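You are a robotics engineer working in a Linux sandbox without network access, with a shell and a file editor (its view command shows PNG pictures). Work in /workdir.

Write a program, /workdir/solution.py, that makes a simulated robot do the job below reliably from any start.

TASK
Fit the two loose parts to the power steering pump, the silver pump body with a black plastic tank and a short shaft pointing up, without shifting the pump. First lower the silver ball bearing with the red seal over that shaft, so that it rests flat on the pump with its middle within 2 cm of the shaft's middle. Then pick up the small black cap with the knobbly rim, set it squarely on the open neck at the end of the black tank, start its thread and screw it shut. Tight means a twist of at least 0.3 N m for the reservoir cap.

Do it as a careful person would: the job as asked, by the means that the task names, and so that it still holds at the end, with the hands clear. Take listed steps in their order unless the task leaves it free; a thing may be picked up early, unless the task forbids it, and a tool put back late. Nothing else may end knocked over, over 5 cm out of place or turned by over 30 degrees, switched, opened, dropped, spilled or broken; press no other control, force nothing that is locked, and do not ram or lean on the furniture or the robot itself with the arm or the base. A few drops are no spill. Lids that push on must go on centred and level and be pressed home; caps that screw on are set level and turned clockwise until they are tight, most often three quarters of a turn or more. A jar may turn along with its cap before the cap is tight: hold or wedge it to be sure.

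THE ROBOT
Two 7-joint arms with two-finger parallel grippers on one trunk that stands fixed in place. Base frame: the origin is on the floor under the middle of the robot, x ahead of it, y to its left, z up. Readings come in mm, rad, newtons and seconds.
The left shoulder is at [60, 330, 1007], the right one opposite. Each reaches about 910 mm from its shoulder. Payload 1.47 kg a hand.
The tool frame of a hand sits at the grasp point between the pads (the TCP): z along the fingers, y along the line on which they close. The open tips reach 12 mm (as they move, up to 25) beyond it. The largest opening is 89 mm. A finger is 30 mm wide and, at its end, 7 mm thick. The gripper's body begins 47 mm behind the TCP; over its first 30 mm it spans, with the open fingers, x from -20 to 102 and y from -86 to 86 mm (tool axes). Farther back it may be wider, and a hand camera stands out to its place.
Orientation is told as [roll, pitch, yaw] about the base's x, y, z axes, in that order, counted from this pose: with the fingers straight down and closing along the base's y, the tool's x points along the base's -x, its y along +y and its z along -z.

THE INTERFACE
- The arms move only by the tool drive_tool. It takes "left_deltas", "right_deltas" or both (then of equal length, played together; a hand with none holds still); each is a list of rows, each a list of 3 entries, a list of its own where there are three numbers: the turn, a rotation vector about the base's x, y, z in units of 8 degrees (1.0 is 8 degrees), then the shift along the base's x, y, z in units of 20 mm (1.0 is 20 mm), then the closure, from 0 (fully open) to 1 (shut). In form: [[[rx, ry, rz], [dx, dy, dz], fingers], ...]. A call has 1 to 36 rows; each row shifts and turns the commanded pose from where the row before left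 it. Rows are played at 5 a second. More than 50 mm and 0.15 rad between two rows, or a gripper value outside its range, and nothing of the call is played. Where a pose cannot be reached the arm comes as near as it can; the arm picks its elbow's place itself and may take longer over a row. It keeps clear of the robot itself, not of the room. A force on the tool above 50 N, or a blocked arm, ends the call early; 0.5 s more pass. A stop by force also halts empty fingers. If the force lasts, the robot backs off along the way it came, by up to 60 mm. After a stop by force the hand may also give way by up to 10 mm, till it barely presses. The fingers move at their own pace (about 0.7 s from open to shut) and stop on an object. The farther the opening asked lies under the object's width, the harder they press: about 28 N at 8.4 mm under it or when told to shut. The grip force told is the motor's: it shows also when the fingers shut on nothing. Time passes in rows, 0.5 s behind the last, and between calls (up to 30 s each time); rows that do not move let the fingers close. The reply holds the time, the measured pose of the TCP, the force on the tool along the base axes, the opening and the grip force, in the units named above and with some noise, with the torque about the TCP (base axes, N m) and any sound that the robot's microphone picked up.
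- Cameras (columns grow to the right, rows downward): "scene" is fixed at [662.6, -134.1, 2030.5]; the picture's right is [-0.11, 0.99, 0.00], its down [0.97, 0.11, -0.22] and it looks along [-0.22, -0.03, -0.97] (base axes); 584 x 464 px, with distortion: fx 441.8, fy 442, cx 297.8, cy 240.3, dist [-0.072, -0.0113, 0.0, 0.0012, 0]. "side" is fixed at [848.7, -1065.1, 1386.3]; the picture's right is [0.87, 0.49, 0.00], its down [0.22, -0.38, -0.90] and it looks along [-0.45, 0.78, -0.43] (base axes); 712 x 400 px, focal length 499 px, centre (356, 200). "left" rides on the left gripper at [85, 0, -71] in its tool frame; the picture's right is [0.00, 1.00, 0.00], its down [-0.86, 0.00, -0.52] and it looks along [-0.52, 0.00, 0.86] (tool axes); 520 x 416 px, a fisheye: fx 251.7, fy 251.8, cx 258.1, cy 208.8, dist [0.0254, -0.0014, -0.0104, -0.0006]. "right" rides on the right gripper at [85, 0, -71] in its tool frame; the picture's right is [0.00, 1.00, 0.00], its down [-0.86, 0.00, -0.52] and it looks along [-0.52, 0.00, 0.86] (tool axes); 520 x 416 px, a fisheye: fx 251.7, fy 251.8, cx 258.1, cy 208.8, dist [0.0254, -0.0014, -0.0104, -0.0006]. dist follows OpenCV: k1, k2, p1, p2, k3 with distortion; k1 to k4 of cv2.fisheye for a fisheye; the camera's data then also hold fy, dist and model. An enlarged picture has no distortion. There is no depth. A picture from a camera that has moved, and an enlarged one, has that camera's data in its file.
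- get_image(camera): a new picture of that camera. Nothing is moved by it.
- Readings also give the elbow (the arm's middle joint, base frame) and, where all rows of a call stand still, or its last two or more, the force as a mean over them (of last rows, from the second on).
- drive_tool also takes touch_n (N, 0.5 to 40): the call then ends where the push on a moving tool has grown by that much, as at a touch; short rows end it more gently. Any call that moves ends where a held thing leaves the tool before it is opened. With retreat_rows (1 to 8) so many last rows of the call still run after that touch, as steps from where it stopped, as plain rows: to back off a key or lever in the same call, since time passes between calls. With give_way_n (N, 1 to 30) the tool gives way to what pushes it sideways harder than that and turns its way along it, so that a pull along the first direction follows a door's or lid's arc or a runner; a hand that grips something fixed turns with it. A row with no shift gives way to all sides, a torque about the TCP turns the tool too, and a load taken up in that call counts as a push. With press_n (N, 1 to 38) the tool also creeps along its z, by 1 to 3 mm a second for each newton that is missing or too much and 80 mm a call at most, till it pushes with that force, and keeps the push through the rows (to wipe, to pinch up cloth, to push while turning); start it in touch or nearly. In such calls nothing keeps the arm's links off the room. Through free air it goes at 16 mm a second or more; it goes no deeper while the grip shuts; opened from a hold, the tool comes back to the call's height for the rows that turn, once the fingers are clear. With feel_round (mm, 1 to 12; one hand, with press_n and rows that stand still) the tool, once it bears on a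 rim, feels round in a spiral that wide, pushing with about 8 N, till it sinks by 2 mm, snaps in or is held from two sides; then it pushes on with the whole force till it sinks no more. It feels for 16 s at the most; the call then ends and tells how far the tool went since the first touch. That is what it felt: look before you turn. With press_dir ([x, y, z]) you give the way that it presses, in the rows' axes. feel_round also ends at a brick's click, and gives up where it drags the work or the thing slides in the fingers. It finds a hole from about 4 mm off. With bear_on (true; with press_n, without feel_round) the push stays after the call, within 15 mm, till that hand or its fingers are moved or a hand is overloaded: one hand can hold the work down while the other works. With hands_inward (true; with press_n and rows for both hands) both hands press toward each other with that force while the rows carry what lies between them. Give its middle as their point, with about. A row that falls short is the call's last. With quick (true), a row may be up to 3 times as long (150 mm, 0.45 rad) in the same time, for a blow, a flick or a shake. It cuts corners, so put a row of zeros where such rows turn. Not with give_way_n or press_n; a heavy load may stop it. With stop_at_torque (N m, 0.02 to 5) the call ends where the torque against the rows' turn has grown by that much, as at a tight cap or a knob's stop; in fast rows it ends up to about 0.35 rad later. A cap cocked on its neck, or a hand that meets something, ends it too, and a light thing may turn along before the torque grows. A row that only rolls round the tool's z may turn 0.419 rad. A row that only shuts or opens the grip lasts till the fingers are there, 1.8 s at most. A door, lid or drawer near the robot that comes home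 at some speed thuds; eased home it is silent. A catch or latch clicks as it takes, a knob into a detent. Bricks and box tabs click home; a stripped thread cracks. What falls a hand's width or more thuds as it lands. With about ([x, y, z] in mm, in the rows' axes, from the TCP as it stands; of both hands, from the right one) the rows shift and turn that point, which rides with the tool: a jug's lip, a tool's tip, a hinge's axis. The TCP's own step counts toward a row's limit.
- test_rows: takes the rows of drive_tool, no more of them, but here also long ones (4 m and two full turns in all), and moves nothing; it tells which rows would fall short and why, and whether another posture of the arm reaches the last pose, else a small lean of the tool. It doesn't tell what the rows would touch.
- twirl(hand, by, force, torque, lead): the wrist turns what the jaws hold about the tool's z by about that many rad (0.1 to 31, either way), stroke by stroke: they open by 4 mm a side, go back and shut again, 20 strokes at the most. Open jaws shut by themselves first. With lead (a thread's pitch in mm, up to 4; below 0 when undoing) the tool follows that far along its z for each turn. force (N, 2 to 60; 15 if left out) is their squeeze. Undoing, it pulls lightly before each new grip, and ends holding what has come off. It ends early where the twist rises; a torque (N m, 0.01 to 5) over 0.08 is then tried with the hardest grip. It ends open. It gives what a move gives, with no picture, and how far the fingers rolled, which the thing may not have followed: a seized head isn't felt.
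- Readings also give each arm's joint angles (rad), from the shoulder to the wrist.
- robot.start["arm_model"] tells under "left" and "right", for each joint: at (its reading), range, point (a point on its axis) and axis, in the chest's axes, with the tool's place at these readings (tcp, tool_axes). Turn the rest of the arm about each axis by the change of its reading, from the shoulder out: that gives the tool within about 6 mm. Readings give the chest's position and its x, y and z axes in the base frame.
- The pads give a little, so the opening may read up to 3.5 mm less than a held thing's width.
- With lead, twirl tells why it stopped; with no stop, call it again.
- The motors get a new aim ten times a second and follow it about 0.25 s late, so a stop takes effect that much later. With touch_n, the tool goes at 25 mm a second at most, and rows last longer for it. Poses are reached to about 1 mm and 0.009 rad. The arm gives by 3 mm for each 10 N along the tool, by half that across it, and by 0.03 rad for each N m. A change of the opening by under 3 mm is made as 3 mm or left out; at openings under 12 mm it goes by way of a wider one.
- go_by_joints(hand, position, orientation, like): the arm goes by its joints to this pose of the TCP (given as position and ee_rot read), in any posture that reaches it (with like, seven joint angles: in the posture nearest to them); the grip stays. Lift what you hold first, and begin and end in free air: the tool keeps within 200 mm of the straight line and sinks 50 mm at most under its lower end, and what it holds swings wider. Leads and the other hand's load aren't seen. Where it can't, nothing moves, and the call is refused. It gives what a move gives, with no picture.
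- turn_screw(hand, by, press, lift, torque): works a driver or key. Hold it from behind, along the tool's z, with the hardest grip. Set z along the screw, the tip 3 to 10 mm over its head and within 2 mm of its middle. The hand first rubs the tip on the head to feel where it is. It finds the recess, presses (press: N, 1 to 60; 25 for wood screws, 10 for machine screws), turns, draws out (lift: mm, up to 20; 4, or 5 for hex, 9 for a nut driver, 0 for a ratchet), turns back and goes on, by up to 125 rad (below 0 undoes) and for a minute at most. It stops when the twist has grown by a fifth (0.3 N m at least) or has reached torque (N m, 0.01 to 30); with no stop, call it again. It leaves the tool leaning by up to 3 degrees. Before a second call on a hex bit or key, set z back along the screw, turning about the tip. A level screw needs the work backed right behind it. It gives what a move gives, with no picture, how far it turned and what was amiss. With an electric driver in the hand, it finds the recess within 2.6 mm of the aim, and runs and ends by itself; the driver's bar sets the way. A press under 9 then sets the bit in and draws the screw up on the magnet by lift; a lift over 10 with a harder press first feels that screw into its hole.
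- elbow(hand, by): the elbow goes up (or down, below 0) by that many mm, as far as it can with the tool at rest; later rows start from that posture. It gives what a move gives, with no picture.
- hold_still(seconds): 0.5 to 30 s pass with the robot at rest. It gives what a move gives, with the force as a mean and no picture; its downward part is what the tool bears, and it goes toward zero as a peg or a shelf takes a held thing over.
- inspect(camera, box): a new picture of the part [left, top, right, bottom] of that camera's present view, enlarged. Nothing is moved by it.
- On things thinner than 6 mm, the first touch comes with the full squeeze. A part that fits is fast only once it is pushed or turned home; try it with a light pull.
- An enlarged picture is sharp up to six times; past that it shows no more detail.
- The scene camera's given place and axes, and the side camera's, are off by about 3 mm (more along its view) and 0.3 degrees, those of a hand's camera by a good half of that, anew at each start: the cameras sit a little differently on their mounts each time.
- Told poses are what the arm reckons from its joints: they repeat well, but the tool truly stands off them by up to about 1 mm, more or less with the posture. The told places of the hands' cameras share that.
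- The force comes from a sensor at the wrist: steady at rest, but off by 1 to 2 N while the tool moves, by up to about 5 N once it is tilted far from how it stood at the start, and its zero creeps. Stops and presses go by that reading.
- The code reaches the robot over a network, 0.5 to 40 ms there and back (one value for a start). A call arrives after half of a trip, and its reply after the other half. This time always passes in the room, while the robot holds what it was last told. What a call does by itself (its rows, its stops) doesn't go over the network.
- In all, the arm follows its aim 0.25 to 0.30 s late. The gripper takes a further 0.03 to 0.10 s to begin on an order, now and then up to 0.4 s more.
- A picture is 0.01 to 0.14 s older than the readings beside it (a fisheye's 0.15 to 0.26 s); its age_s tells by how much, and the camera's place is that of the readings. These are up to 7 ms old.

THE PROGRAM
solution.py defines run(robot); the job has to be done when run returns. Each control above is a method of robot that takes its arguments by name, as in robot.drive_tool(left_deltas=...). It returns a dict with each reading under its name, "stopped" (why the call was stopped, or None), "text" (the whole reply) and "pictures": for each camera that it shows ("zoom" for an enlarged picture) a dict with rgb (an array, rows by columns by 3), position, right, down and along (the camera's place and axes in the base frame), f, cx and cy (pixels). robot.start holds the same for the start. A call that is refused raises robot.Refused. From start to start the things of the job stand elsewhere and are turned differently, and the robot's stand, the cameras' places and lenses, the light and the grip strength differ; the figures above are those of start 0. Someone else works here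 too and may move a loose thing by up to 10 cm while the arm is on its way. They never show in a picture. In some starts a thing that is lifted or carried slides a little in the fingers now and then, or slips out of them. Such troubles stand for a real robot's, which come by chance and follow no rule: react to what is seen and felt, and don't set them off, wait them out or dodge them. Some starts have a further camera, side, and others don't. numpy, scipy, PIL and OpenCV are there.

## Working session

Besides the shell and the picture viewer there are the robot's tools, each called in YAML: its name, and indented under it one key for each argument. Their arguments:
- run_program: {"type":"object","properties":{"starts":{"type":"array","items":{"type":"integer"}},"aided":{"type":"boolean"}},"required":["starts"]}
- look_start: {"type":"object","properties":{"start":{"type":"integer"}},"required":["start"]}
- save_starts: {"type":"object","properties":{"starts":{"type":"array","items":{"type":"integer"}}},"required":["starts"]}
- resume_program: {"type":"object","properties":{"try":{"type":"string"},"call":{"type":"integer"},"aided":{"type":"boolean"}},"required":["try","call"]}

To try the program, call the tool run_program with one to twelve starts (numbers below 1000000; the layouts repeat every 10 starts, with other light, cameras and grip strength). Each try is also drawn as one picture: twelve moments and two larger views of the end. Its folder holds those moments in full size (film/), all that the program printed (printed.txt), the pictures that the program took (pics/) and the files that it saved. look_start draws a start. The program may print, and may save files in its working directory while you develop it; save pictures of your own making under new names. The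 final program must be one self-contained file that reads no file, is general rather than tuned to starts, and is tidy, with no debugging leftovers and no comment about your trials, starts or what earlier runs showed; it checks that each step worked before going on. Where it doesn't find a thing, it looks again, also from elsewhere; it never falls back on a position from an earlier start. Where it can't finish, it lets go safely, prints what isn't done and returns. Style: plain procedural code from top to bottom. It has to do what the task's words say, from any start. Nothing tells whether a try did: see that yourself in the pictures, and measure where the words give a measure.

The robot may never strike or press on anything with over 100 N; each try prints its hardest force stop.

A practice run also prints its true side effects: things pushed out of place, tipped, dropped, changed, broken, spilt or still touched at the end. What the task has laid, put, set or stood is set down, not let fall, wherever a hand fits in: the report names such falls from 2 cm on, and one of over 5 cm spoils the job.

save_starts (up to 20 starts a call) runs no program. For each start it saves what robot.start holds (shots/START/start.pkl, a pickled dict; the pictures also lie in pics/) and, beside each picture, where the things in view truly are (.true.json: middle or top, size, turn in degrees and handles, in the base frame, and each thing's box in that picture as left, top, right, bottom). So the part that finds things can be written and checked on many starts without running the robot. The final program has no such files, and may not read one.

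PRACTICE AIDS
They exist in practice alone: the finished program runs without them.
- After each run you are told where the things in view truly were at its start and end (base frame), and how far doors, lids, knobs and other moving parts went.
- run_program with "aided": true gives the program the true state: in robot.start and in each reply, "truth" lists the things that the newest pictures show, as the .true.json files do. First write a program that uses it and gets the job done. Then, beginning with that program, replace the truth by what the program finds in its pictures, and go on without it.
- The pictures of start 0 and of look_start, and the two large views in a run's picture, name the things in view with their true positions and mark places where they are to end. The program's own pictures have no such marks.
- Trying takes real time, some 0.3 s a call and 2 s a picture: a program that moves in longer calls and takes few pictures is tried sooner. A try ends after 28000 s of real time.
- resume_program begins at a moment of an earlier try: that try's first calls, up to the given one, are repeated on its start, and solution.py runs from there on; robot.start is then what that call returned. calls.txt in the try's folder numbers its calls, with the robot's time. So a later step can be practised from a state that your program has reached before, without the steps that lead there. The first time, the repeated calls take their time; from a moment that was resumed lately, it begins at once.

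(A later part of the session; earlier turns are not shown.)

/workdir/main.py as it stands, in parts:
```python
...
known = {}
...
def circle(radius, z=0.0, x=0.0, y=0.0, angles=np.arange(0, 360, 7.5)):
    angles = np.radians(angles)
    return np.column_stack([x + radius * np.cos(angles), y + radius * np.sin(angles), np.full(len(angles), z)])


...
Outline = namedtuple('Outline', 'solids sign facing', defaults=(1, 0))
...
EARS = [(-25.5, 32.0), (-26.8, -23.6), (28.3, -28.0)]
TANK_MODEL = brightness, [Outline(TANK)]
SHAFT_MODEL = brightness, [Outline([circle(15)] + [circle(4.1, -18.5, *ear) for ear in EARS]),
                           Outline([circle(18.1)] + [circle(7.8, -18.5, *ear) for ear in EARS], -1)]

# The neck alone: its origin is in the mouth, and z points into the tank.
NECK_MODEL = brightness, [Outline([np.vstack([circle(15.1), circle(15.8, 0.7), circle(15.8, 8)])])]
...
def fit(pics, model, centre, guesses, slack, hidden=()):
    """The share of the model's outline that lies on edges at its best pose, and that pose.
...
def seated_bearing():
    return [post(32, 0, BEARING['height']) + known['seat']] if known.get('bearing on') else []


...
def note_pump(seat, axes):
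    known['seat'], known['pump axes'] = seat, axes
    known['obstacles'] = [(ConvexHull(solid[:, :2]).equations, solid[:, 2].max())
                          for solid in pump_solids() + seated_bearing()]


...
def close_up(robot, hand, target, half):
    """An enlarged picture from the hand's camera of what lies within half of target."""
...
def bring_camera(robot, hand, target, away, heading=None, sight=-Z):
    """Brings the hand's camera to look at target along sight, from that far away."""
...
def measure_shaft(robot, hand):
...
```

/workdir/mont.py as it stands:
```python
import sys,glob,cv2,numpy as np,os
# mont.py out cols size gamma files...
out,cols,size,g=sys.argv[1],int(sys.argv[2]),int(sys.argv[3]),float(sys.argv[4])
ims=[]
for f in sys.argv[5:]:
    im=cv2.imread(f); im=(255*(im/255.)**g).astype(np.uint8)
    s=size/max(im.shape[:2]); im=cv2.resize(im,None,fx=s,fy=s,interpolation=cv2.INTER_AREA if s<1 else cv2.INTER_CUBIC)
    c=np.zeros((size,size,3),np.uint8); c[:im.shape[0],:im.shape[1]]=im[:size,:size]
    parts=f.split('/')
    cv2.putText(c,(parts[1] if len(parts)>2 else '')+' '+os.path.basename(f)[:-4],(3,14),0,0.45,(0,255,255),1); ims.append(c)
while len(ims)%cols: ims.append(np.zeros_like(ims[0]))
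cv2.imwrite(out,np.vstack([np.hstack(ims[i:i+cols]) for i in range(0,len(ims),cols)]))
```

```bash
cd /workdir && sed -n 330,700p main.py
```

```text
            cv2.fillConvexPoly(shape, cv2.convexHull(np.round(solid[:, 1::-1] / CELL + 80).astype(np.int32)), 0)
        edges = np.roll(slopes(shape, 1.5)[::2, ::2] @ [1, 1j], (-40, -40), (0, 1))
        scores = fft.ifft2(fields * fft.fft2(edges).conj()).real / np.abs(edges).sum()
        level, row, column = np.unravel_index(scores.argmax(), scores.shape)
        found.append((scores.max(), np.append(AREA[2 * row, 2 * column], heights[level]), turned(Z, yaw)))
    return [(seat, axes) for _, seat, axes in sorted(found, key=lambda entry: -entry[0])[:6]]


def spot_bearing(pic):
    """The places, on the bench or on the pump, with most of a thin red line such as the seal makes."""
    image = cv2.GaussianBlur(redness(pic['rgb']), (0, 0), 0.7)
    found = []
    for height in bench() + np.array([15, 55, 95]):
        lines = cv2.morphologyEx(plan_view(pic, image, height), cv2.MORPH_TOPHAT, np.ones((5, 5), np.uint8))
        score = cv2.GaussianBlur(np.maximum(lines - 0.06, 0), (0, 0), 8) * near_pump()
        peaks = (score == cv2.dilate(score, np.ones((21, 21), np.uint8))) & (score > max(0.001, 0.4 * score.max()))
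        places = [np.append(place, height - 7) for place in AREA[peaks]]
        found += [place for place in places if height < bench() + 20 or rise_needed(place[None] - 40 * Z, 0, -99) > 0]
    return found


def spot_cap(pic):
    """The places of dark patches of the cap's size, lying flat or standing on its rim."""
    height = bench() + 15
    plan = plan_view(pic, brightness(pic['rgb']), height)
    pump = plan_view(pic, cv2.dilate(silhouette(pic, pump_solids()), np.ones((3, 3), np.uint8)), height)
    around = cv2.morphologyEx(plan, cv2.MORPH_CLOSE, np.ones((23, 23), np.uint8))
    dark = ((plan < 0.5 * around) & (plan > 0) & (around > 0.35) & (pump == 0) & near_pump()).astype(np.uint8)
    _, labels, sizes, _ = cv2.connectedComponentsWithStats(cv2.morphologyEx(dark, cv2.MORPH_OPEN, np.ones((3, 3), np.uint8)))
    return [np.append(AREA[labels == label].mean(0), height - 7) for label, size in enumerate(sizes)
            if 30 <= size[2:4].max() * CELL <= 75 and size[4] * CELL**2 >= 350]


# ---------------------------------------------------------------- the arms

def note(reply):
    known.update({name: value for name, value in reply.items() if name.startswith(HANDS)})
    return reply


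def pose(hand):
    axes = Rotation.from_euler('xyz', known[hand + '_ee_rot']).as_matrix() @ REST_AXES
    return np.array(known[hand + '_position'], float), axes


def carried(hand, at):
    """Where a point of the tool frame is now."""
    tcp, axes = pose(hand)
    return tcp + axes @ at


def tool_axes(heading, lean):
    """Fingers down with the camera towards heading; a positive lean swings them away from that side."""
    return turned(Z, heading) @ turned(Y, lean) @ np.diag([1.0, -1.0, -1.0])


def outward(hand, point):
    return azimuth(point - known[hand + ' shoulder'])


def wrist_roll(hand, tcp, axes):
    """How far the camera's side is turned from facing away from the shoulder."""
    return wrapped(azimuth(np.cross(Z, axes[:, 1])) - outward(hand, tcp))


def stretch(hand, tcp, axes):
    x, y, z = axes.T @ (tcp - known[hand + ' shoulder']) + WRIST
    return np.hypot(np.hypot(x, y) - WRIST_OFFSET, z)


def strain(hand, tcp, axes):
    """A cost for a pose that is near the end of the arm's reach; 100 or more beyond it."""
    length, roll = stretch(hand, tcp, axes), abs(wrist_roll(hand, tcp, axes))
    beyond = max(length - FULL_STRETCH, roll - 130, 0)
    return max(length - 600, 0) / 20 + (roll / 90)**2 + (100 + beyond if beyond else 0)


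def bench():
    return known['seat'][2] - SEAT_HEIGHT


def pump_solids():
    return placed(TANK + BODY, known['seat'], known['pump axes'])


def seated_bearing():
    return [post(32, 0, BEARING['height']) + known['seat']] if known.get('bearing on') else []


def neck():
    """The middle of the neck's mouth and the way into it, as the pump's pose gives them."""
    return known['seat'] + known['pump axes'] @ NECK, -known['pump axes'][:, 1]


def note_pump(seat, axes):
    known['seat'], known['pump axes'] = seat, axes
    known['obstacles'] = [(ConvexHull(solid[:, :2]).equations, solid[:, 2].max())
                          for solid in pump_solids() + seated_bearing()]


def rise_needed(points, margin, floor):
    """How much higher the points must be to clear the pump by margin and the bench by floor."""
    if 'seat' not in known:
        return 0.0
    rise = bench() + floor - points[:, 2].min()
    for sides, top in known['obstacles']:
        over = (points[:, :2] @ sides[:, :2].T + sides[:, 2]).max(1) < margin
        rise = max(rise, top + margin - points[over, 2].min(initial=np.inf))
    return max(rise, 0.0)


def crowding(points):
    """A cost for coming near the pump; 100 or more for meeting it or the bench."""
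    return sum(cost for margin, cost in ((1, 100), (6, 4), (14, 2)) if rise_needed(points, margin, 0) > 0)


def closure(opening):
    return float(1 - min(opening / OPEN, 1))


def follow(robot, hand, poses, opening, step=30, turn=7.5, **options):
    """Drives from each pose to the next; False if something stopped the hand."""
    rows = []
    for (start, axes), (end, then) in zip(poses, poses[1:]):
        swing = Rotation.from_matrix(then @ axes.T).as_rotvec(degrees=True)
        count = int(np.ceil(max(distance(start, end) / step, np.linalg.norm(swing) / turn) - 0.001))
        if count:
            rows += [[(swing / 8 / count).tolist(), ((end - start) / 20 / count).tolist(), closure(opening)]] * count
    for first in range(0, len(rows), 36):
        reply = note(robot.drive_tool(**{hand + '_deltas': rows[first:first + 36]}, **options))
        if reply['stopped'] or 'out of reach' in reply['text']:
            return False
    return True


def straight_to(hand, target, axes, at, step):
    """Poses that take the tool's point at straight to target, and keep the wrist off its stop."""
    tcp, now = pose(hand)
    start, end = tcp + now @ at, target - axes @ at
    yaw = (wrist_roll(hand, end, axes) - wrist_roll(hand, tcp, now)
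           + wrapped(outward(hand, end) - outward(hand, tcp)))
    rest = Rotation.from_matrix(turned(Z, -yaw) @ axes @ now.T).as_rotvec(degrees=True)
    count = int(max(distance(start, target) / step, np.hypot(yaw, np.linalg.norm(rest)) / 7)) + 1
    poses = []
    for share in np.linspace(0, 1, count + 1):
        between = turned(Z, yaw * share) @ turned(rest, share) @ now
        poses.append((start + share * (target - start) - between @ at, between))
    return poses


def move(robot, hand, target, axes, opening, at=ZERO, step=20, **options):
    return follow(robot, hand, straight_to(hand, target, axes, at, step), opening, 40, **options)


def shift(robot, hand, by, opening, step=15, **options):
    tcp, axes = pose(hand)
    return move(robot, hand, tcp + by, axes, opening, step=step, **options)


def detour(hand, tcp, axes, points, floor):
    """How far the hand must draw back and rise there, to stay in reach and clear of pump and bench."""
    for back in range(0, 200, 10):
        nearer = tcp - turned(Z, outward(hand, tcp)) @ (back * X)
        rise = rise_needed(points @ axes.T + nearer, 8, floor)
        if stretch(hand, nearer + rise * Z, axes) < FULL_STRETCH:
            break
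    return back, rise


def travel(robot, hand, target, axes, opening, at=ZERO, load=None, floor=110):
    """Moves over the pump and at least floor above the bench; True if the hand got there."""
    points = hand_points(known[hand + '_opening']) if load is None else load
    poses = straight_to(hand, target, axes, at, 30 if load is None else 20)
    detours = np.array([detour(hand, tcp, there, points, floor) for tcp, there in poses])
    path, ahead = [], 1 if load is None else 3
    for i, (tcp, there) in enumerate(poses):
        back, rise = detours[max(i - ahead, 0):i + ahead + 1].max(0)
        path.append((tcp + turned(Z, outward(hand, tcp)) @ [-back, 0, rise], there))
    return (follow(robot, hand, [poses[0], *path, poses[-1]], opening, 42 if load is None else 28)
            and distance(carried(hand, at), target) < 6)


def set_fingers(robot, hand, opening, rows=2, **options):
    note(robot.drive_tool(**{hand + '_deltas': [[[0, 0, 0], [0, 0, 0], closure(opening)]] * rows}, **options))


def holds(hand, part):
    return -4.5 < known[hand + '_opening'] - part['width'] < 3


def park(robot, hand):
    """Takes the empty hand up and back, out of the cameras' way, and untwists the arm."""
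    place, axes = known[hand + ' shoulder'] + [290, 0, 170], tool_axes(0, -10)
    if distance(pose(hand)[0], place) < 10:
        return
    if 'seat' in known and pose(hand)[0][2] < bench() + 130:
        shift(robot, hand, Z * (bench() + 150 - pose(hand)[0][2]), known[hand + '_opening'], 25)
    travel(robot, hand, place, axes, OPEN, floor=130)
    if np.abs(known[hand + '_joint angles'] - PARKED_POSTURE).max() > 0.7 and distance(pose(hand)[0], place) < 10:
        with suppress(robot.Refused):
            note(robot.go_by_joints(hand=hand, position=known[hand + '_position'],
                                    orientation=known[hand + '_ee_rot'], like=PARKED_POSTURE.tolist()))


# ---------------------------------------------------------------- looking

def corrected(pic, hand):
    return dict(pic, position=np.array(pic['position']) + pose(hand)[1] @ known.get(hand + ' lens error', ZERO))


def close_up(robot, hand, target, half):
    """An enlarged picture from the hand's camera of what lies within half of target."""
    note(robot.hold_still(seconds=0.5))
    camera = dict(robot.start['pictures'][hand], position=carried(hand, LENS))
    camera['right'], camera['down'], camera['along'] = LENS_AXES @ pose(hand)[1].T
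    reach = min(camera['f'] * half / distance(target, camera['position']), 150)
    middle = np.clip(project(camera, target), reach, np.array(camera['rgb'].shape[1::-1]) - reach)
    corners = np.concatenate([middle - reach, middle + reach]).astype(int).tolist()
    return corrected(robot.inspect(camera=hand, box=corners)['pictures']['zoom'], hand)


def bring_camera(robot, hand, target, away, heading=None, sight=-Z):
    """Brings the hand's camera to look at target along sight, from that far away."""
    eye, slanted = target - away * unit(sight), turned(np.cross(unit(sight), Z), 57.3)
    headings = (outward(hand, target),) if heading is None else (heading, heading - 30, heading + 30)
    options = [(slanted @ tool_axes(side, lean), abs(lean + 25) / 10 + abs(side - headings[0]) / 10)
               for side in headings for lean in (-25, -35, -45)]
    axes, _ = min(options, key=lambda option: option[1] + strain(hand, eye - option[0] @ LENS, option[0]))
    travel(robot, hand, eye, axes, OPEN, LENS, floor=60)


def calibrate(robot, hand):
    """Measures where the camera truly sits on the hand, from the open fingers against the bench."""
    side = np.sign(known[hand + ' shoulder'][1])
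    for ahead, aside in ((0, 250), (40, 210), (-30, 300)):
        target = known['seat'] + known['pump axes'] @ (55 * Y) + [ahead, side * aside, -SEAT_HEIGHT]
        bring_camera(robot, hand, target, 240, -90 * side)
        pic = close_up(robot, hand, carried(hand, [15, 0, 5]), 62)
        tcp, axes = pose(hand)
        share, seen, _ = fit([pic], FINGERS_MODEL, tcp, [axes], (3, 3, 3, .2, .2, .2), placed(FINGER_ROOTS, tcp, axes))
        if share > 0.6:
            known[hand + ' lens error'] = axes.T @ (tcp - seen)
            return


def nearer_hand(point):
    return min(HANDS, key=lambda hand: distance(point, known[hand + ' shoulder']))


def wide_pictures(robot, near):
    """Pictures of the bench, each from somewhere else, with the hands out of the way."""
    for hand in HANDS:
        park(robot, hand)
    yield robot.get_image(camera='scene')['pictures']['scene']
    level = bench() if 'seat' in known else known['left shoulder'][2] - 120
    for x, y in (near[:2], (620, -130), (620, 130), (620, -450), (620, 450)):
        hand = nearer_hand(np.array([x, y, level]))
        bring_camera(robot, hand, np.array([x, y, level]), 380)
        note(robot.hold_still(seconds=0.5))
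        yield corrected(robot.get_image(camera=hand)['pictures'][hand], hand)
        for hand in HANDS:
            park(robot, hand)
    if 'side' in robot.start['pictures']:
        yield robot.get_image(camera='side')['pictures']['side']


def fit_tank(pic, seat, axes, slack):
    return fit([pic], TANK_MODEL, seat, [axes], (slack, slack, 2 * slack, .05, .05, 5), placed(BODY[:-1], seat, axes))


def find_pump(robot):
    """Notes the pump's pose: first from its tank in a wide picture, then from its shaft close up."""
    for pic in wide_pictures(robot, known.get('seat', 620 * X)):
        share, seat, axes = max((fit_tank(pic, *guess, 20) for guess in spot_pump(pic)), key=lambda found: found[0])
        if share < 0.42:
            continue
        hand, middle = nearer_hand(seat), seat + axes @ [10, 55, -20]
        bring_camera(robot, hand, middle, 330)
        share, seat, axes = fit_tank(close_up(robot, hand, middle, 150), seat, axes, 15)
        if share < 0.2:
            continue
        note_pump(seat, axes)
        for other in sorted(HANDS, key=lambda name: name == hand):
            if other + ' lens error' not in known:
                park(robot, HANDS[other == 'left'])
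                calibrate(robot, other)
        if measure_shaft(robot, hand):
            return
    raise RuntimeError('the pump was not found')


def measure_shaft(robot, hand):
    bring_camera(robot, hand, known['seat'], 200)
    pic = close_up(robot, hand, known['seat'], 60)
    share, seat, axes = fit([pic], SHAFT_MODEL, known['seat'], [known['pump axes']], (8, 8, 8, .05, .05, 3),
                            seated_bearing())
    if share > 0.4:
        note_pump(seat, axes)
    return share > 0.4


def measure_neck(robot, hand):
    """The middle of the neck's mouth and the way into it, as two close views show them, or None."""
    mouth, inward = neck()
    axes, pics = np.column_stack([Z, np.cross(inward, Z), inward]), []
    across = axes[:, 1] * np.sign(axes[:, 1] @ (mouth - known[hand + ' shoulder']))
    for slant in (-0.1, 0.65):
        bring_camera(robot, hand, mouth, 195, azimuth(inward), slant * across - Z)
        pics.append(close_up(robot, hand, mouth, 40))
    share, mouth, axes = fit(pics, NECK_MODEL, mouth, [axes], (5, 5, 1, 3, .05, .05), placed(NECK_ROOT, mouth, axes))
    return (mouth, axes[:, 2]) if share > 0.4 else None


def examine(robot, hand, part, place):
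    """The pose of the part that is thought to be at place, or None if it isn't there."""
    hidden = pump_solids() if part is CAP else ()
    bring_camera(robot, hand, place, 240)
    pics = [close_up(robot, hand, place, 75)]
    flat = [tool_axes(spin, 0) for spin in part['spins']]
    share, centre, axes = fit(pics, part['model'], place, flat, (20, 20, 15, .1, .1, 30), hidden)
    if share > 0.65 and abs(centre[2] - bench() - part['height'] / 2) < 4:
        return centre, axes
    place = centre if share > 0.65 else np.append(place[:2], max(place[2], bench() + 24))
    for aslant in (0.55 * X, -0.55 * Y * np.sign(known[hand + ' shoulder'][1])):
        bring_camera(robot, hand, place, 240, sight=turned(Z, outward(hand, place)) @ aslant - Z)
        pics.append(close_up(robot, hand, place, 75))
    tilted = [tool_axes(heading, lean) @ turned(Z, spin) for lean in (30, 60, 90)
              for heading in range(0, 360 if lean < 90 else 180, 30) for spin in part['spins'][:2]]
    share, centre, axes = fit(pics, part['model'], place, flat + tilted, (15, 15, 15, 15, 15, 30), hidden)
    return (centre, axes) if share > 0.42 else None


def find_part(robot, part, near, hand=None):
    """The pose of a loose part, looked for from the place near outwards."""
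    tried = []
    for pic in wide_pictures(robot, near):
        places = spot_cap(pic) if part is CAP else spot_bearing(pic)
        for place in sorted(places, key=lambda place: distance(place, near))[:3]:
            looker = hand or nearer_hand(place)
            if distance(place, known[looker + ' shoulder']) > 880 or sum(distance(place, p) < 15 for p in tried) > 1:
                continue
            tried.append(place)
            park(robot, HANDS[looker == 'left'])
            found = examine(robot, looker, part, place)
            if found:
                return found
    raise RuntimeError(f'the {part["name"]} was not found')


# ---------------------------------------------------------------- picking up and setting down
# A hold is the part's middle in the tool frame, and its slant.

def nominal_hold(part, slant):
    """The hold with the fingers' leading corner just short of the part's lower face."""
    side = np.sign(slant)
    corner = np.array([15 * side, 0, fingertip(part['width'])])
    return corner + turned(Y, slant) @ [-side * 0.35 * (45 - abs(slant)), 0, 1.5 - part['height'] / 2], slant


def load_points(part, hold):
    at, slant = hold
    disc = post(part['width'] / 2, -part['height'] / 2, part['height'] / 2)
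    return np.vstack([hand_points(part['width']), *placed([disc], at, turned(Y, slant))])


def ways_to_hold(hand, centre, face, hold, points, liked):
    """The tool's axes all round a part whose z is along face, each with its cost; the forearm stays off the bench."""
    at, slant = hold
    level = tool_axes(azimuth(face), -np.degrees(np.arccos(np.clip(-face[2], -1, 1))))
    for spin in range(0, 360, 15):
        axes = level @ turned(Z, spin) @ turned(Y, -slant)
```

```bash
cd /workdir && sed -n 700,1060p main.py; cat dev.py; cat shares.py; cat summ.py; cat lastfit.sh; ls runs/043_start50
```

```text
        axes = level @ turned(Z, spin) @ turned(Y, -slant)
        tcp = centre - axes @ at
        wrist = (tcp + axes @ WRIST)[2] - bench()
        cost = (strain(hand, tcp, axes) + 20 * abs(axes[2, 1]) + distance(axes[:, 1], liked[:, 1])
                + max(170 - wrist, 0) / 15)
        if cost < 100 and wrist > 128 and axes[2, 0] > -0.8 and abs(axes[2, 1]) < 0.6:
            yield cost + crowding(points @ axes.T + tcp), axes


def plan_grip(hands, part, centre, lying, slants, liked):
    """The best hand, tool axes and hold for picking the part up, other than those that failed there."""
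    points, plans = hand_points(part['width'] + 15), []
    failed = [axes for place, axes in known['failed grips'] if distance(place, centre) < 8]
    for hand in hands:
        for face in (lying[:, 2], -lying[:, 2]):
            for slant, extra in slants.items():
                hold = nominal_hold(part, slant)
                plans += [(cost + extra + sum(10 for other in failed if distance(axes, other) < 0.7), hand, axes, hold)
                          for cost, axes in ways_to_hold(hand, centre, face, hold, points, liked(hand))]
    cost, *plan = min(plans, key=lambda plan: plan[0], default=(100,))
    if cost >= 100:
        raise RuntimeError(f'the {part["name"]} lies where no hand can take it')
    return plan


def straddle(robot, hand, part, centre, axes, hold):
    """Looks once more from just above the part and lowers the open fingers round it; True if they got there."""
    (at, slant), wide = hold, part['width'] + 15
    if not travel(robot, hand, centre + 40 * Z, axes, wide, at):
        return False
    pic = close_up(robot, hand, centre, part['width'] / 2 + 28)
    hidden = placed(hand_solids(wide)[:4], *pose(hand)) + (pump_solids() if part is CAP else [])
    guesses = [axes @ turned(Y, slant) @ turned(Z, spin) for spin in part['spins']]
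    share, seen, _ = fit([pic], part['model'], centre, guesses, (5, 5, 0.7, 1, 1, 30), hidden)
    if share < 0.3 or distance(seen, centre) > 12:
        return False
    move(robot, hand, seen + 24 * Z, axes, wide, at)
    if not move(robot, hand, seen, axes, wide, at, 4, touch_n=5):
        if carried(hand, at)[2] > seen[2] + 6:
            return False
        shift(robot, hand, 3 * Z, wide)
    return True


def pick_up(robot, hand, part, centre, axes, hold):
    """Grips the part and lifts it; False if it isn't in the hand."""
    if not straddle(robot, hand, part, centre, axes, hold):
        known['failed grips'].append((centre, axes))
        return False
    set_fingers(robot, hand, SHUT, 1)
    if holds(hand, part):
        shift(robot, hand, 22 * Z, SHUT, 8)
    else:
        known['failed grips'].append((centre, axes))
    if holds(hand, part):
        return True
    set_fingers(robot, hand, part['width'] + 15)
    return False


def measure_hold(robot, hand, part, hold):
    """The hold as the hand's camera shows it, or None if it doesn't."""
    pic = close_up(robot, hand, carried(hand, hold[0]), part['width'] / 2 + 20)
    tcp, axes = pose(hand)
    hidden = placed(hand_solids(known[hand + '_opening'])[:4], tcp, axes)
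    for pivots in ((0,), (0, -20, 20, -45, 45, -70, 70)):
        guesses = [axes @ turned(Y, hold[1] + pivot) @ turned(Z, spin) for pivot in pivots for spin in part['spins']]
        share, centre, lying = fit([pic], part['model'], tcp + axes @ hold[0], guesses, (8, 8, 8, 12, 12, 30), hidden)
        at, face = axes.T @ (centre - tcp), axes.T @ lying[:, 2]
        if share > (0.55 if len(pivots) == 1 else 0.4) and abs(at[1]) < 3:
            return at * [1, 0, 1], np.degrees(np.arctan2(face[0], face[2]))
    return None


def set_down(robot, hand, part, hold, place, heading, on_rim=False):
    """Sets the held part on the bench at place, as near flat or on its rim as the hand can lean, and lets go."""
    at, slant = hold
    axes = tool_axes(heading, np.clip(slant - (90 if on_rim else 0), -58, 34))
    points = load_points(part, hold)
    rest = place * [1, 1, 0] + Z * (bench() - ((points - at) @ axes.T)[:, 2].min())
    travel(robot, hand, rest + 14 * Z, axes, SHUT, at, points, 12)
    if holds(hand, part):
        move(robot, hand, rest - 15 * Z, axes, SHUT, at, 2, touch_n=2.5)
    set_fingers(robot, hand, part['width'] + 5, 6)
    set_fingers(robot, hand, part['width'] + 15, 1)
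    shift(robot, hand, 50 * Z, part['width'] + 15)


# ---------------------------------------------------------------- the bearing

def is_seated(centre, axes):
    off = centre - known['seat'] - Z * BEARING['height'] / 2
    return np.hypot(off[0], off[1]) < 7 and abs(off[2]) < 3 and abs(axes[2, 2]) > np.cos(np.radians(6))


def lower_onto_shaft(robot, hand, hold):
    """Carries the bearing over the shaft and lowers it; returns its hold if the hand still has it."""
    rest = known['seat'] + Z * BEARING['height'] / 2
    above = rest + Z * (SHAFT_TOP + 9)
    for _ in range(6):
        seen = measure_hold(robot, hand, BEARING, hold) if holds(hand, BEARING) else None
        if seen is None:
            break
        hold, points = seen, load_points(BEARING, seen)
        ways = ways_to_hold(hand, rest, -Z, hold, hand_points(BEARING['width'] + 12), pose(hand)[1])
        cost, axes = min(ways, key=lambda way: way[0], default=(100, None))
        if cost >= 100:
            break
        if distance(carried(hand, hold[0]), above) > 12 or distance(pose(hand)[1], axes) > 0.4:
            travel(robot, hand, above, axes, SHUT, hold[0], points, 20)
            continue
        move(robot, hand, above - 4 * Z, axes, SHUT, hold[0])
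        touched = not move(robot, hand, rest - 6 * Z, axes, SHUT, hold[0], 4, touch_n=4)
        if not holds(hand, BEARING) or touched and carried(hand, hold[0])[2] < rest[2] + 2.5:
            set_fingers(robot, hand, BEARING['width'] + 12)
            shift(robot, hand, 60 * Z, BEARING['width'] + 12)
            break
        move(robot, hand, above, axes, SHUT, hold[0], 10)
    return hold if holds(hand, BEARING) else None


def bearing_is_on(robot, hand):
    """Whether the bearing lies flat on its seat, with the pump seen where it should be beneath it."""
    rest = known['seat'] + Z * BEARING['height'] / 2
    bring_camera(robot, hand, rest, 190, sight=turned(Z, outward(hand, rest)) @ (0.4 * X) - Z)
    pic = close_up(robot, hand, rest, 55)
    share, centre, axes = fit([pic], BEARING['model'], rest, [tool_axes(0, 0)], (6, 6, 6, 10, 10, 1))
    known['bearing on'] = share > 0.45 and is_seated(centre, axes)
    return known['bearing on'] and measure_shaft(robot, hand) and is_seated(centre, axes)


def fit_bearing(robot):
    near, home = known['seat'], None
    for _ in range(ATTEMPTS):
        centre, lying = find_part(robot, BEARING, near)
        known['bearing on'] = is_seated(centre, lying)
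        note_pump(known['seat'], known['pump axes'])
        if known['bearing on']:
            return
        near = centre
        home = centre if home is None else home
        hands = [hand for hand in HANDS if distance(known['seat'], known[hand + ' shoulder']) < 850]
        hand, axes, hold = plan_grip(hands, BEARING, centre, lying, BEARING['slants'],
                                     lambda hand: tool_axes(outward(hand, known['seat']), 0))
        park(robot, HANDS[hand == 'left'])
        if not pick_up(robot, hand, BEARING, centre, axes, hold):
            continue
        hold = lower_onto_shaft(robot, hand, hold)
        if hold:
            set_down(robot, hand, BEARING, hold, home, outward(hand, home))
        elif bearing_is_on(robot, hand):
            return
        find_pump(robot)
    raise RuntimeError('the bearing would not go onto the shaft')


# ---------------------------------------------------------------- the cap

def steady_pump(robot, hand):
    """Presses the shut fingers on the tank and leaves them there, so that the pump can't shift."""
    spot, points = known['seat'] + known['pump axes'] @ TANK_TOP, hand_points(SHUT)
    at = np.array([-15, 0, fingertip(SHUT)])
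    options = [tool_axes(outward(hand, spot) + side, lean) for lean in (-12, -20, -28, -36, -44) for side in (0, -20, 20)]
    axes = min(options, key=lambda axes: strain(hand, spot - axes @ at, axes) + 5 * (1 + axes[2, 2])
               + crowding((points - at) @ axes.T + spot + 18 * Z))
    if not travel(robot, hand, spot + 22 * Z, axes, SHUT, at):
        return False
    if move(robot, hand, spot - 10 * Z, axes, SHUT, at, 3, touch_n=3):
        return False
    set_fingers(robot, hand, SHUT, 8, press_n=20, press_dir=[0, 0, -1], bear_on=True)
    return True


def screwing_axes(inward, slant, roll):
    return turned(inward, roll) @ tool_axes(azimuth(inward), slant - 90)


def can_screw(hand, hold, mouth, inward):
    """Whether the cap, held so, can be turned on the neck without the hand meeting tank or bench."""
    at, slant = hold
    for roll in (-SWING, SWING):
        axes = screwing_axes(inward, slant, roll)
        tcp = mouth - inward * CAP['height'] / 2 - axes @ at
        points = hand_points(CAP['width'] + 10) @ axes.T + tcp
        low = points[points[:, 2] < known['seat'][2] + 8]
        if strain(hand, tcp, axes) >= 100 or points[:, 2].min() < bench() + 4 or ((low - mouth) @ inward).max() > 3:
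            return False
    return True


def turn_cap(robot, hand, pivot, inward, angle, opening, turn, **options):
    """Turns the hand about the neck, clockwise for a positive angle; False if it was stopped."""
    tcp, axes = pose(hand)
    turns = [turned(inward, share) for share in np.linspace(0, angle, int(abs(angle) / turn) + 2)]
    return follow(robot, hand, [(pivot + r @ (tcp - pivot), r @ axes) for r in turns], opening, **options)


def twist(hand, inward):
    """The torque that acts against turning the cap clockwise, with the sensor's offset still in it."""
    return -float(inward @ known[hand + '_torque'])


def start_thread(robot, hand, hold, mouth, inward):
    """Sets the cap on the neck and turns it till it withstands a pull.

    Returns 'started', 'refused' if the thread took at no try, or 'slipped'; and the hold.
    """
    on_neck, tries = mouth - inward * CAP['height'] / 2, 0
    for _ in range(5):
        if tries == 2 or not can_screw(hand, hold, mouth, inward):
            break
        axes = screwing_axes(inward, hold[1], -SWING)
        travel(robot, hand, on_neck - 45 * inward, axes, SHUT, hold[0], load_points(CAP, hold), 8)
        seen = measure_hold(robot, hand, CAP, hold) if holds(hand, CAP) else None
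        if seen is None:
            return 'slipped', hold
        hold = seen
        if not can_screw(hand, hold, mouth, inward):
            break
        axes = screwing_axes(inward, hold[1], -SWING)
        move(robot, hand, on_neck - 14 * inward, axes, SHUT, hold[0], 10)
        move(robot, hand, on_neck - 7 * inward, axes, SHUT, hold[0], 4)
        if not holds(hand, CAP):
            break
        move(robot, hand, on_neck + inward, axes, SHUT, hold[0], 2, touch_n=6)
        free = turn_cap(robot, hand, carried(hand, hold[0]), inward, 2 * SWING, SHUT, 4, stop_at_torque=0.3)
        before = carried(hand, hold[0])
        shift(robot, hand, -5 * inward, SHUT, 1.3)
        note(robot.hold_still(seconds=0.5))
        if not holds(hand, CAP):
            break
        if free and (before - carried(hand, hold[0])) @ inward < 3:
            shift(robot, hand, 4 * inward, SHUT, 2)
            return 'started', hold
        turn_cap(robot, hand, carried(hand, hold[0]), inward, -2 * SWING - 8, SHUT, 5)
        if not shift(robot, hand, -15 * inward, SHUT, 2, touch_n=8) and holds(hand, CAP):
            return 'started', hold
        tries += 1
    return 'refused' if tries == 2 else 'slipped', hold


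def tighten(robot, hand, centre, inward):
    """Turns the cap on the neck stroke by stroke; True once it has borne enough twist."""
    (at, slant), wide = nominal_hold(CAP, 25), CAP['width'] + 12
    axes, tight = screwing_axes(inward, slant, -SWING), False
    if distance(carried(hand, at), centre) > 30:
        travel(robot, hand, centre - 45 * inward, axes, wide, at)
    set_fingers(robot, hand, wide, 1)
    for _ in range(12):
        move(robot, hand, centre, axes, wide, at, 10)
        idle = twist(hand, inward)
        set_fingers(robot, hand, SHUT, 1)
        gripped = holds(hand, CAP)
        for _ in range(16 if gripped else 0):
            turn_cap(robot, hand, centre, inward, SWING / 8, SHUT, 4)
            if twist(hand, inward) - idle > TIGHT:
                break
        note(robot.hold_still(seconds=0.5))
        loaded = twist(hand, inward)
        set_fingers(robot, hand, wide, 1)
        tight = loaded - twist(hand, inward) > ENOUGH
        if tight or not gripped:
            break
    move(robot, hand, centre - 50 * inward, screwing_axes(inward, slant, 0), wide, at, 12)
    return tight


def cap_on_neck(centre, axes):
    mouth, inward = neck()
    return distance(centre, mouth - inward * CAP['height'] / 2) < 7 and abs(axes[:, 2] @ inward) > np.cos(np.radians(8))


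def cap_is_on(robot, hand, centre, inward):
    bring_camera(robot, hand, centre, 195, azimuth(inward))
    guesses = [tool_axes(azimuth(inward), -90) @ turned(Z, spin) for spin in CAP['spins']]
    pic = close_up(robot, hand, centre, 45)
    share, centre, axes = fit([pic], CAP['model'], centre, guesses, (4, 4, 2, 5, 5, 30), pump_solids())
    return share > 0.4 and cap_on_neck(centre, axes)


def fit_cap(robot):
    mouth, inward = neck()
    near, liked = mouth - ROOM * inward, tool_axes(azimuth(inward), 0)
    hand = min(HANDS, key=lambda hand: strain(hand, mouth, screwing_axes(inward, 25, 0)))
    helper, turn_over = HANDS[hand == 'left'], False
    for _ in range(ATTEMPTS):
        centre, lying = find_part(robot, CAP, near, hand)
        near, (mouth, inward) = centre, neck()
        if cap_on_neck(centre, lying):
            if not steady_pump(robot, helper):
                find_pump(robot)
                continue
        else:
            slants = {-65: 0} if turn_over and abs(lying[2, 2]) < 0.5 else CAP['slants']
            _, axes, hold = plan_grip([hand], CAP, centre, lying, slants, lambda _: liked)
            # A cap that is taken awkwardly or from close by the neck is first laid in a better place.
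            ready, outcome = hold[1] > 0 and distance(centre, mouth) > 0.7 * ROOM, 'awkward'
            if ready:
                measured = measure_neck(robot, hand) if steady_pump(robot, helper) else None
                if measured is None:
                    find_pump(robot)
                    continue
                mouth, inward = measured
            if not pick_up(robot, hand, CAP, centre, axes, hold):
                continue
            if ready:
                outcome, hold = start_thread(robot, hand, hold, mouth, inward)
            if outcome != 'started':
                turn_over = outcome == 'refused'
                if holds(hand, CAP):
                    set_down(robot, hand, CAP, hold, mouth - ROOM * inward, azimuth(inward), turn_over)
                else:
                    shift(robot, hand, -20 * pose(hand)[1][:, 2], known[hand + '_opening'])
                near = carried(hand, hold[0])
                continue
            centre = carried(hand, hold[0])
        if tighten(robot, hand, centre, inward) and cap_is_on(robot, hand, centre, inward):
            return
        near = centre
    raise RuntimeError('the cap could not be screwed tight')


# ---------------------------------------------------------------- the job

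def let_go(robot):
    """Lowers whatever is still held until it touches, opens, and takes both hands away."""
    for hand in HANDS:
        if 'seat' in known and known[hand + '_grip_force'] > 10 and known[hand + '_opening'] > 5:
            shift(robot, hand, Z * (bench() - pose(hand)[0][2]), SHUT, 4, touch_n=3)
            set_fingers(robot, hand, known[hand + '_opening'] + 14)
        park(robot, hand)


def run(robot):
    known.clear()
    known['failed grips'] = []
    note(robot.start)
    for hand in HANDS:
        shoulder = robot.start['arm_model'][hand]['point'][1]
        known[hand + ' shoulder'] = robot.start['chest position'] + shoulder @ np.array(robot.start['chest axes'])
    left_to_do = ['the bearing is not on the shaft', 'the cap is not screwed shut']
    try:
        find_pump(robot)
        fit_bearing(robot)
        left_to_do.pop(0)
        fit_cap(robot)
        left_to_do.pop(0)
    except (RuntimeError, robot.Refused) as trouble:
        print('Stopped:', trouble)
    try:
        let_go(robot)
    except robot.Refused as trouble:
        left_to_do.append(f'the hands may not be clear ({trouble})')
    if left_to_do:
        print('Not done: ' + '; '.join(left_to_do) + '.')
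    else:
        print('Done: the bearing rests on the pump round the shaft, and the cap is tight.')


# ======== development wrapper (not part of the final program)
import re as _re, sys as _sys, time as _time, functools as _ft
np.set_printoptions(suppress=True, precision=1, linewidth=200)
_log = open('log.txt', 'w'); _depth = [0]; _T = {'t': 0}; _n = [0]
def _say(*a): print('  ' * _depth[0], *a, file=_log, flush=True)
def _short(v):
    if isinstance(v, np.ndarray): return str(v[:, 2].round(2).tolist()) if v.shape == (3, 3) else str(v) if v.size <= 3 else '[..]'
    if isinstance(v, (tuple, list)): return '(' + ', '.join(_short(x) for x in v[:5]) + ')'
    if isinstance(v, dict): return v.get('name', '{}')
    if isinstance(v, (float, np.floating)): return f'{v:.2f}'
    return str(v) if isinstance(v, (str, int, bool, np.bool_, type(None))) else '_'
def _trace(name, quiet=False):
    f = globals()[name]
    def g(*a, **k):
        if not quiet: _say(f'{_T["t"]:.0f}s #{_n[0]}', name, *[s for s in map(_short, a) if s not in ('_', '{}')])
        _depth[0] += 1
        try: r = f(*a, **k)
        finally: _depth[0] -= 1
        if r is not None: _say(' ' + name, '->', _short(r))
        return r
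    globals()[name] = g
for _name in 'find_pump calibrate measure_neck examine find_part pick_up set_down lower_onto_shaft bearing_is_on steady_pump start_thread tighten cap_is_on'.split(): _trace(_name)
for _name in 'spot_cap spot_bearing plan_grip measure_hold'.split(): _trace(_name, True)
_twist = twist; _tw = []
def twist(hand, inward):
    r = _twist(hand, inward); _tw.append(round(r, 2)); return r
_tighten = tighten
def tighten(*a):
    _tw.clear(); r = _tighten(*a); _say('twists', _tw); return r
_park = park
def park(robot, hand):
    n = _n[0]; _park(robot, hand)
    if _n[0] > n: _say('parked', hand, known[hand + '_joint angles'], known[hand + '_elbow'])
_find_part = find_part
def find_part(robot, part, *a):
    try: return _find_part(robot, part, *a)
    finally:
        t = _T.get('reservoir cap' if part is CAP else 'sealed ball bearing')
        if t: _say('TRUE', {k: v for k, v in t.items() if k not in ('name', 'box', 'handles')})
_fit = fit; _k = [0]
def fit(pics, model, centre, guesses, slack, hidden=()):
    t = _time.time(); r = _fit(pics, model, centre, guesses, slack, hidden)
    if pics[0].get('dist') is None:
        _k[0] += 1; ims = []
        for pic in pics:
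            im = (255 * (pic['rgb'] / 255.) ** 0.65).astype(np.uint8).copy()
            P, n, _ = shown_edges(pic, model[1], r[1], r[2], 1 - cv2.dilate(silhouette(pic, hidden), np.ones((9, 9), np.uint8)).astype(np.float32))
            for u, v in project(pic, P): cv2.circle(im, (int(u * 16), int(v * 16)), 14, (0, 255, 0), -1, cv2.LINE_AA, 4)
            ims.append(cv2.resize(im, (400, 400), interpolation=cv2.INTER_AREA))
        cv2.imwrite(f'fit{_k[0]:02d}.jpg', np.hstack(ims)[:, :, ::-1])
        _say(f'fit{_k[0]:02d} {r[0]:.2f}', _sys._getframe(1).f_code.co_name + ('B' if model is BEARING['model'] else 'C' if model is CAP['model'] else '+' if known.get('bearing on') and model is SHAFT_MODEL else ''), r[1], 'moved', r[1] - centre, _short(r[2]), f'{_time.time() - t:.1f}s')
    return r
def _resumed(start):
    cam = dict(f=251.7, fy=251.8, cx=258.1, cy=208.8, dist=[0.0254, -0.0014, -0.0104, -0.0006], model='fisheye', rgb=np.zeros((416, 520, 3), np.uint8))
    return dict(start, pictures={'left': cam, 'right': cam})
def _setup(robot, seat, left=(0, 0, 0), right=(0, 0, 0), on=False):
    known.clear(); known['failed grips'] = []; note(robot.start); note(robot.hold_still(seconds=0.5))
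    known['left shoulder'] = np.array([60., 330, 1007]); known['right shoulder'] = np.array([60., -330, 1007]); known['bearing on'] = on
    note_pump(np.array(seat, float), np.eye(3)); known['left lens error'] = np.array(left, float); known['right lens error'] = np.array(right, float)
class _Spy:
    def __init__(self, robot): self.r = robot; self.start = robot.start if 'left' in (robot.start.get('pictures') or {}) and 'scene' in robot.start['pictures'] else _resumed(robot.start); self.Refused = robot.Refused
    def __getattr__(self, name):
        def call(**k):
            if 'BEFORE' in globals(): BEFORE(self.r, name, k)
            r = getattr(self.r, name)(**k); _n[0] += 1; _T['t'] = r.get('time_s', _T['t'])
            if r.get('truth'): _T.update({t['name']: t for t in r['truth']})
            h = 'left' if 'left_deltas' in k else 'right'
            extra = [l[:260] for l in r['text'].split('\n') if not _re.match(r'(time_s|(left|right)(_| joints allow)|chest|hardest|stops so)', l)] if name == 'drive_tool' else []
            opts = {o: v for o, v in k.items() if 'deltas' not in o}
            if name == 'drive_tool' and (extra or opts or VERBOSE):
                _say('.', _n[0], h, opts, r[h + '_position'], 'F', r[h + '_force'], 'T', r[h + '_torque'], 'op', r[h + '_opening'], extra)
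            if name == 'drive_tool': _T['q' + h] = np.maximum(_T.get('q' + h, 0), np.abs(r[h + '_joint angles']))
            if 'HOOK' in globals(): HOOK(self.r, name, k, r)
            return r
        return call
VERBOSE = False
_run = run
def run(robot):
    _run(_Spy(robot)); _say('lens', known.get('left lens error'), known.get('right lens error'), 'qmax', _T.get('qleft'), _T.get('qright'))
import sys, glob, collections, numpy as np
S = collections.defaultdict(list)
for n in sys.argv[1:]:
    for f in glob.glob(f'runs/{n}_*/log.txt'):
        for l in open(f):
            p = l.split()
            if p and p[0].startswith('fit'): S[p[2]].append(float(p[1]))
for k, v in S.items():
    v = np.sort(v); print(k, len(v), 'lost', int((v < 0.15).sum()), 'low', v[v >= 0.15][:4].tolist(), 'median', np.median(v).round(2))
import sys, re, glob
for n in sys.argv[1:]:
    for d in sorted(glob.glob(f'runs/{n}_*')):
        L = open(d + '/log.txt').read().split('\n'); ev = []
        for i, l in enumerate(L):
            s = l.strip()
            m = re.match(r'(\d+)s #(\d+) (\w+)', s)
            if m and m[3] in ('pick_up', 'set_down', 'find_pump'): ev.append({'pick_up': 'P', 'set_down': 'SD', 'find_pump': 'FP'}[m[3]] + (s.split()[4][0] + s.split()[-1].strip(')') if m[3] == 'pick_up' else '') + '#' + m[2])
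            if 'left the tool' in s: ev.append('SLIP')
            if s.startswith('DROP'): ev.append('DROP')
            if 'heard' in s: ev.append(re.search(r"heard: ([^']*)", s)[1])
            if 'out of reach' in s or 'blocked' in s: ev.append('SHORT')
            if 'leant' in s: ev.append('LEANT')
            if s.startswith(('pick_up -> False', 'bearing_is_on -> False', 'cap_is_on -> False', 'tighten -> False', 'steady_pump -> False')): ev.append('!' + s.split()[0])
            if s.startswith('start_thread ->'): ev.append(s.split('(')[1].strip(', '))
            if s.startswith('twists'): t = eval(s[7:]); ev.append(f'tw{len(t)}:{t[-2] - t[-1]:.2f}')
        sh = [float(l.split()[1]) for l in L if l.strip().startswith('fit')]
        print(d[5:], ' '.join(ev), '| low', sorted(sh)[:3], open(d + '/printed.txt').read()[:4])
#!/bin/bash
fs=""; for d in "$@"; do fs="$fs $(ls $d/pics/*zoom.png | tail -1)"; done
python mont.py v/m1.png 5 240 0.6 $fs
calls.txt
film
film.png
fit01.jpg
fit02.jpg
fit03.jpg
fit04.jpg
fit05.jpg
fit06.jpg
fit07.jpg
fit08.jpg
fit09.jpg
fit10.jpg
fit11.jpg
fit12.jpg
fit13.jpg
fit14.jpg
fit15.jpg
log.txt
pics
printed.txt
solution.py
```

```bash
cd /workdir && grep -n "^ *fit" runs/043_start50/log.txt; python - <<'E'
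import cv2
im=cv2.imread('runs/043_start50/fit10.jpg'); cv2.imwrite('v/a.png', cv2.resize(im,None,fx=1.6,fy=1.6))
E
```

```text
4:   fit01 0.48 fit_tank [ 676.4 -121.1  942.3] moved [-2.6  5.9 -4.5] [0.0, 0.0, 1.0] 0.1s
7:     fit02 0.89 calibrate [ 676.5  234.1 1002. ] moved [ 0.5  2.  -1.6] [-0.0, -0.42, -0.91] 0.1s
10:     fit03 0.81 calibrate [ 674.  -361.8 1005.9] moved [-1.9  1.2  3.8] [-0.0, 0.42, -0.91] 0.1s
11:   fit04 0.84 measure_shaft [ 674.2 -123.4  939.2] moved [-2.2 -2.3 -3. ] [-0.0, 0.0, 1.0] 0.1s
16:     fit05 0.88 examineB [ 753.7 -444.4  866.5] moved [-2.3 -3.4 -0.7] [-0.0, -0.0, -1.0] 0.1s
21:   fit06 0.71 straddleB [ 754.2 -444.2  867.6] moved [0.4 0.2 1. ] [-0.03, -0.01, -1.0] 0.2s
25:     fit07 0.62 measure_holdB [ 754.6 -444.   889.8] moved [ 0.3 -0.6  0.6] [-0.03, -0.0, -1.0] 0.1s
27:     fit08 0.62 measure_holdB [ 674.  -124.   987.1] moved [ 0.3 -0.7 -0.1] [0.0, 0.0, -1.0] 0.2s
31:   fit09 0.74 bearing_is_onB [ 674.8 -123.9  947.5] moved [ 0.6 -0.5  0.3] [0.04, 0.02, -1.0] 0.1s
32:   fit10 0.47 measure_shaft+ [ 674.3 -123.6  940.4] moved [ 0.1 -0.2  1.1] [-0.0, 0.0, 1.0] 0.1s
38:     fit11 0.95 examineC [620.  218.7 867.4] moved [-6.1  5.1 -1. ] [0.0, -0.0, -1.0] 0.1s
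47:   fit12 0.86 measure_neck [649.7  48.9 904. ] moved [-0.3 -0.1 -0.3] [-0.0, -1.0, 0.0] 0.1s
50:   fit13 0.60 straddleC [619.8 218.8 867. ] moved [-0.2  0.1 -0.4] [-0.0, -0.01, -1.0] 0.2s
54:     fit14 0.78 measure_holdC [649.5 102.5 903.2] moved [-0.9  0.2 -1.2] [-0.01, -1.0, 0.01] 0.1s
63:   fit15 0.75 cap_is_onC [650.9  57.2 903.5] moved [ 0.1 -0.3  0.1] [-0.01, -1.0, -0.01] 0.2s
```

View /workdir/v/a.png

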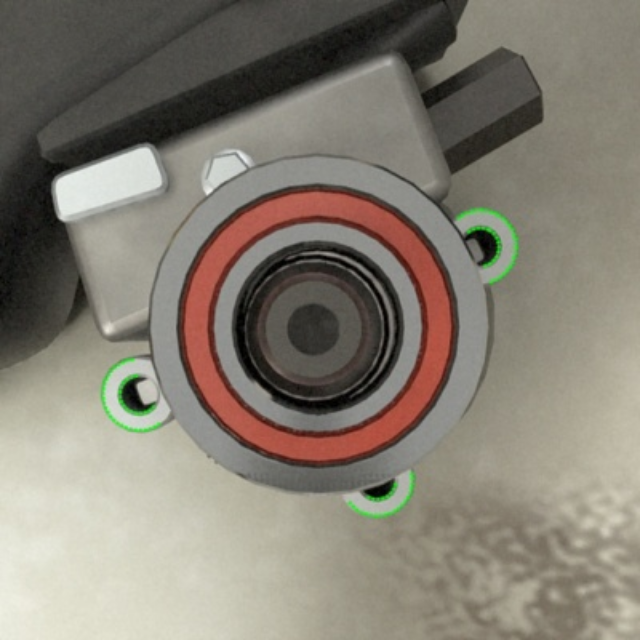

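```bash
cd /workdir && cp main.py main_v2.py && python - <<'E'
s=open('main.py').read()
old=s[s.index("SHAFT_MODEL = brightness"):s.index("# The neck alone")]
new='''EARS_MODEL = brightness, [Outline([circle(radius, -18.5, *ear) for ear in EARS], sign)
                          for radius, sign in ((4.1, 1), (7.8, -1))]
SHAFT_MODEL = brightness, [Outline([circle(15)]), Outline([circle(18.1)], -1), *EARS_MODEL[1]]

'''
s=s.replace(old,new)
old=s[s.index("def measure_shaft"):s.index("def measure_neck")]
new='''def measure_shaft(robot, hand):
    """Notes the pump's pose from its shaft or, where that is covered, from the ears round it."""
    bring_camera(robot, hand, known['seat'], 200)
    pic = close_up(robot, hand, known['seat'], 60)
    for model, enough in ((SHAFT_MODEL, 0.6), (EARS_MODEL, 0.4)):
        share, seat, axes = fit([pic], model, known['seat'], [known['pump axes']], (8, 8, 8, .05, .05, 3),
                                seated_bearing())
        if share > enough:
            note_pump(seat, axes)
            return True
    return False


'''
s=s.replace(old,new)
open('main.py','w').write(s)
E
cat t10.py | head -30; ls runs/043_start50/pics; sed -i "s/'+' if known.get('bearing on') and model is SHAFT_MODEL else ''/'E' if model is EARS_MODEL else '+' if known.get('bearing on') and model is SHAFT_MODEL else ''/" dev.py
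```

```text
import json, glob, re, sys
from main import *
from PIL import Image
np.set_printoptions(suppress=True, precision=1)
def load(f):
    d = json.load(open(f[:-4] + '.json')); d = {k: np.array(v) if isinstance(v, list) else v for k, v in d.items()}
    d['rgb'] = np.array(Image.open(f).convert('RGB')); return d
if __name__ == '__main__':
  for run, items in (('030_start3', [(4, (586, -156, 868)), (6, (613, -96, 868)), (7, (613,-96,868)), (8, (613, -96, 889)), (19, (674, -23, 986)), (20, (674, -22, 948))]), ('028_start1', [(4, (595, -276, 868)), (5, (595, -276, 868)), (6, (595, -276, 889.5)), (8, (674,-72.5,948))])):
    zs = sorted(glob.glob(f'runs/{run}/pics/*zoom*.png'))
    for i, c in items:
        pic = load(zs[i]); out = []
        for ro, ri in ((25, 19.15), (25, 19.3), (25, 19.45), (25, 19.6), (25, 19.8)):
            m = (redness, [([circle(ro, -7.3)], -1), ([circle(ri, -7.3)], 1)])
            s, cc, a = fit([pic], m, np.array(c, float), [tool_axes(0, 0)], (8, 8, 8, 5, 5, 1))
            out.append(f'{s:.2f} z{cc[2]:.1f}')
        print(run, i, round(distance(np.array(c), pic['position'])), out)
000_left.json
000_left.png
000_right.json
000_right.png
000_scene.json
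000_scene.png
000_side.json
000_side.png
005_scene.json
005_scene.png
009_zoom.json
009_zoom.png
014_zoom.json
014_zoom.png
019_zoom.json
019_zoom.png
023_zoom.json
023_zoom.png
027_scene.json
027_scene.png
031_zoom.json
031_zoom.png
034_zoom.json
034_zoom.png
042_zoom.json
042_zoom.png
046_zoom.json
046_zoom.png
054_zoom.json
054_zoom.png
058_zoom.json
058_zoom.png
060_scene.json
060_scene.png
063_zoom.json
063_zoom.png
071_zoom.json
071_zoom.png
074_zoom.json
074_zoom.png
078_zoom.json
078_zoom.png
086_zoom.json
086_zoom.png
133_zoom.json
133_zoom.png
```

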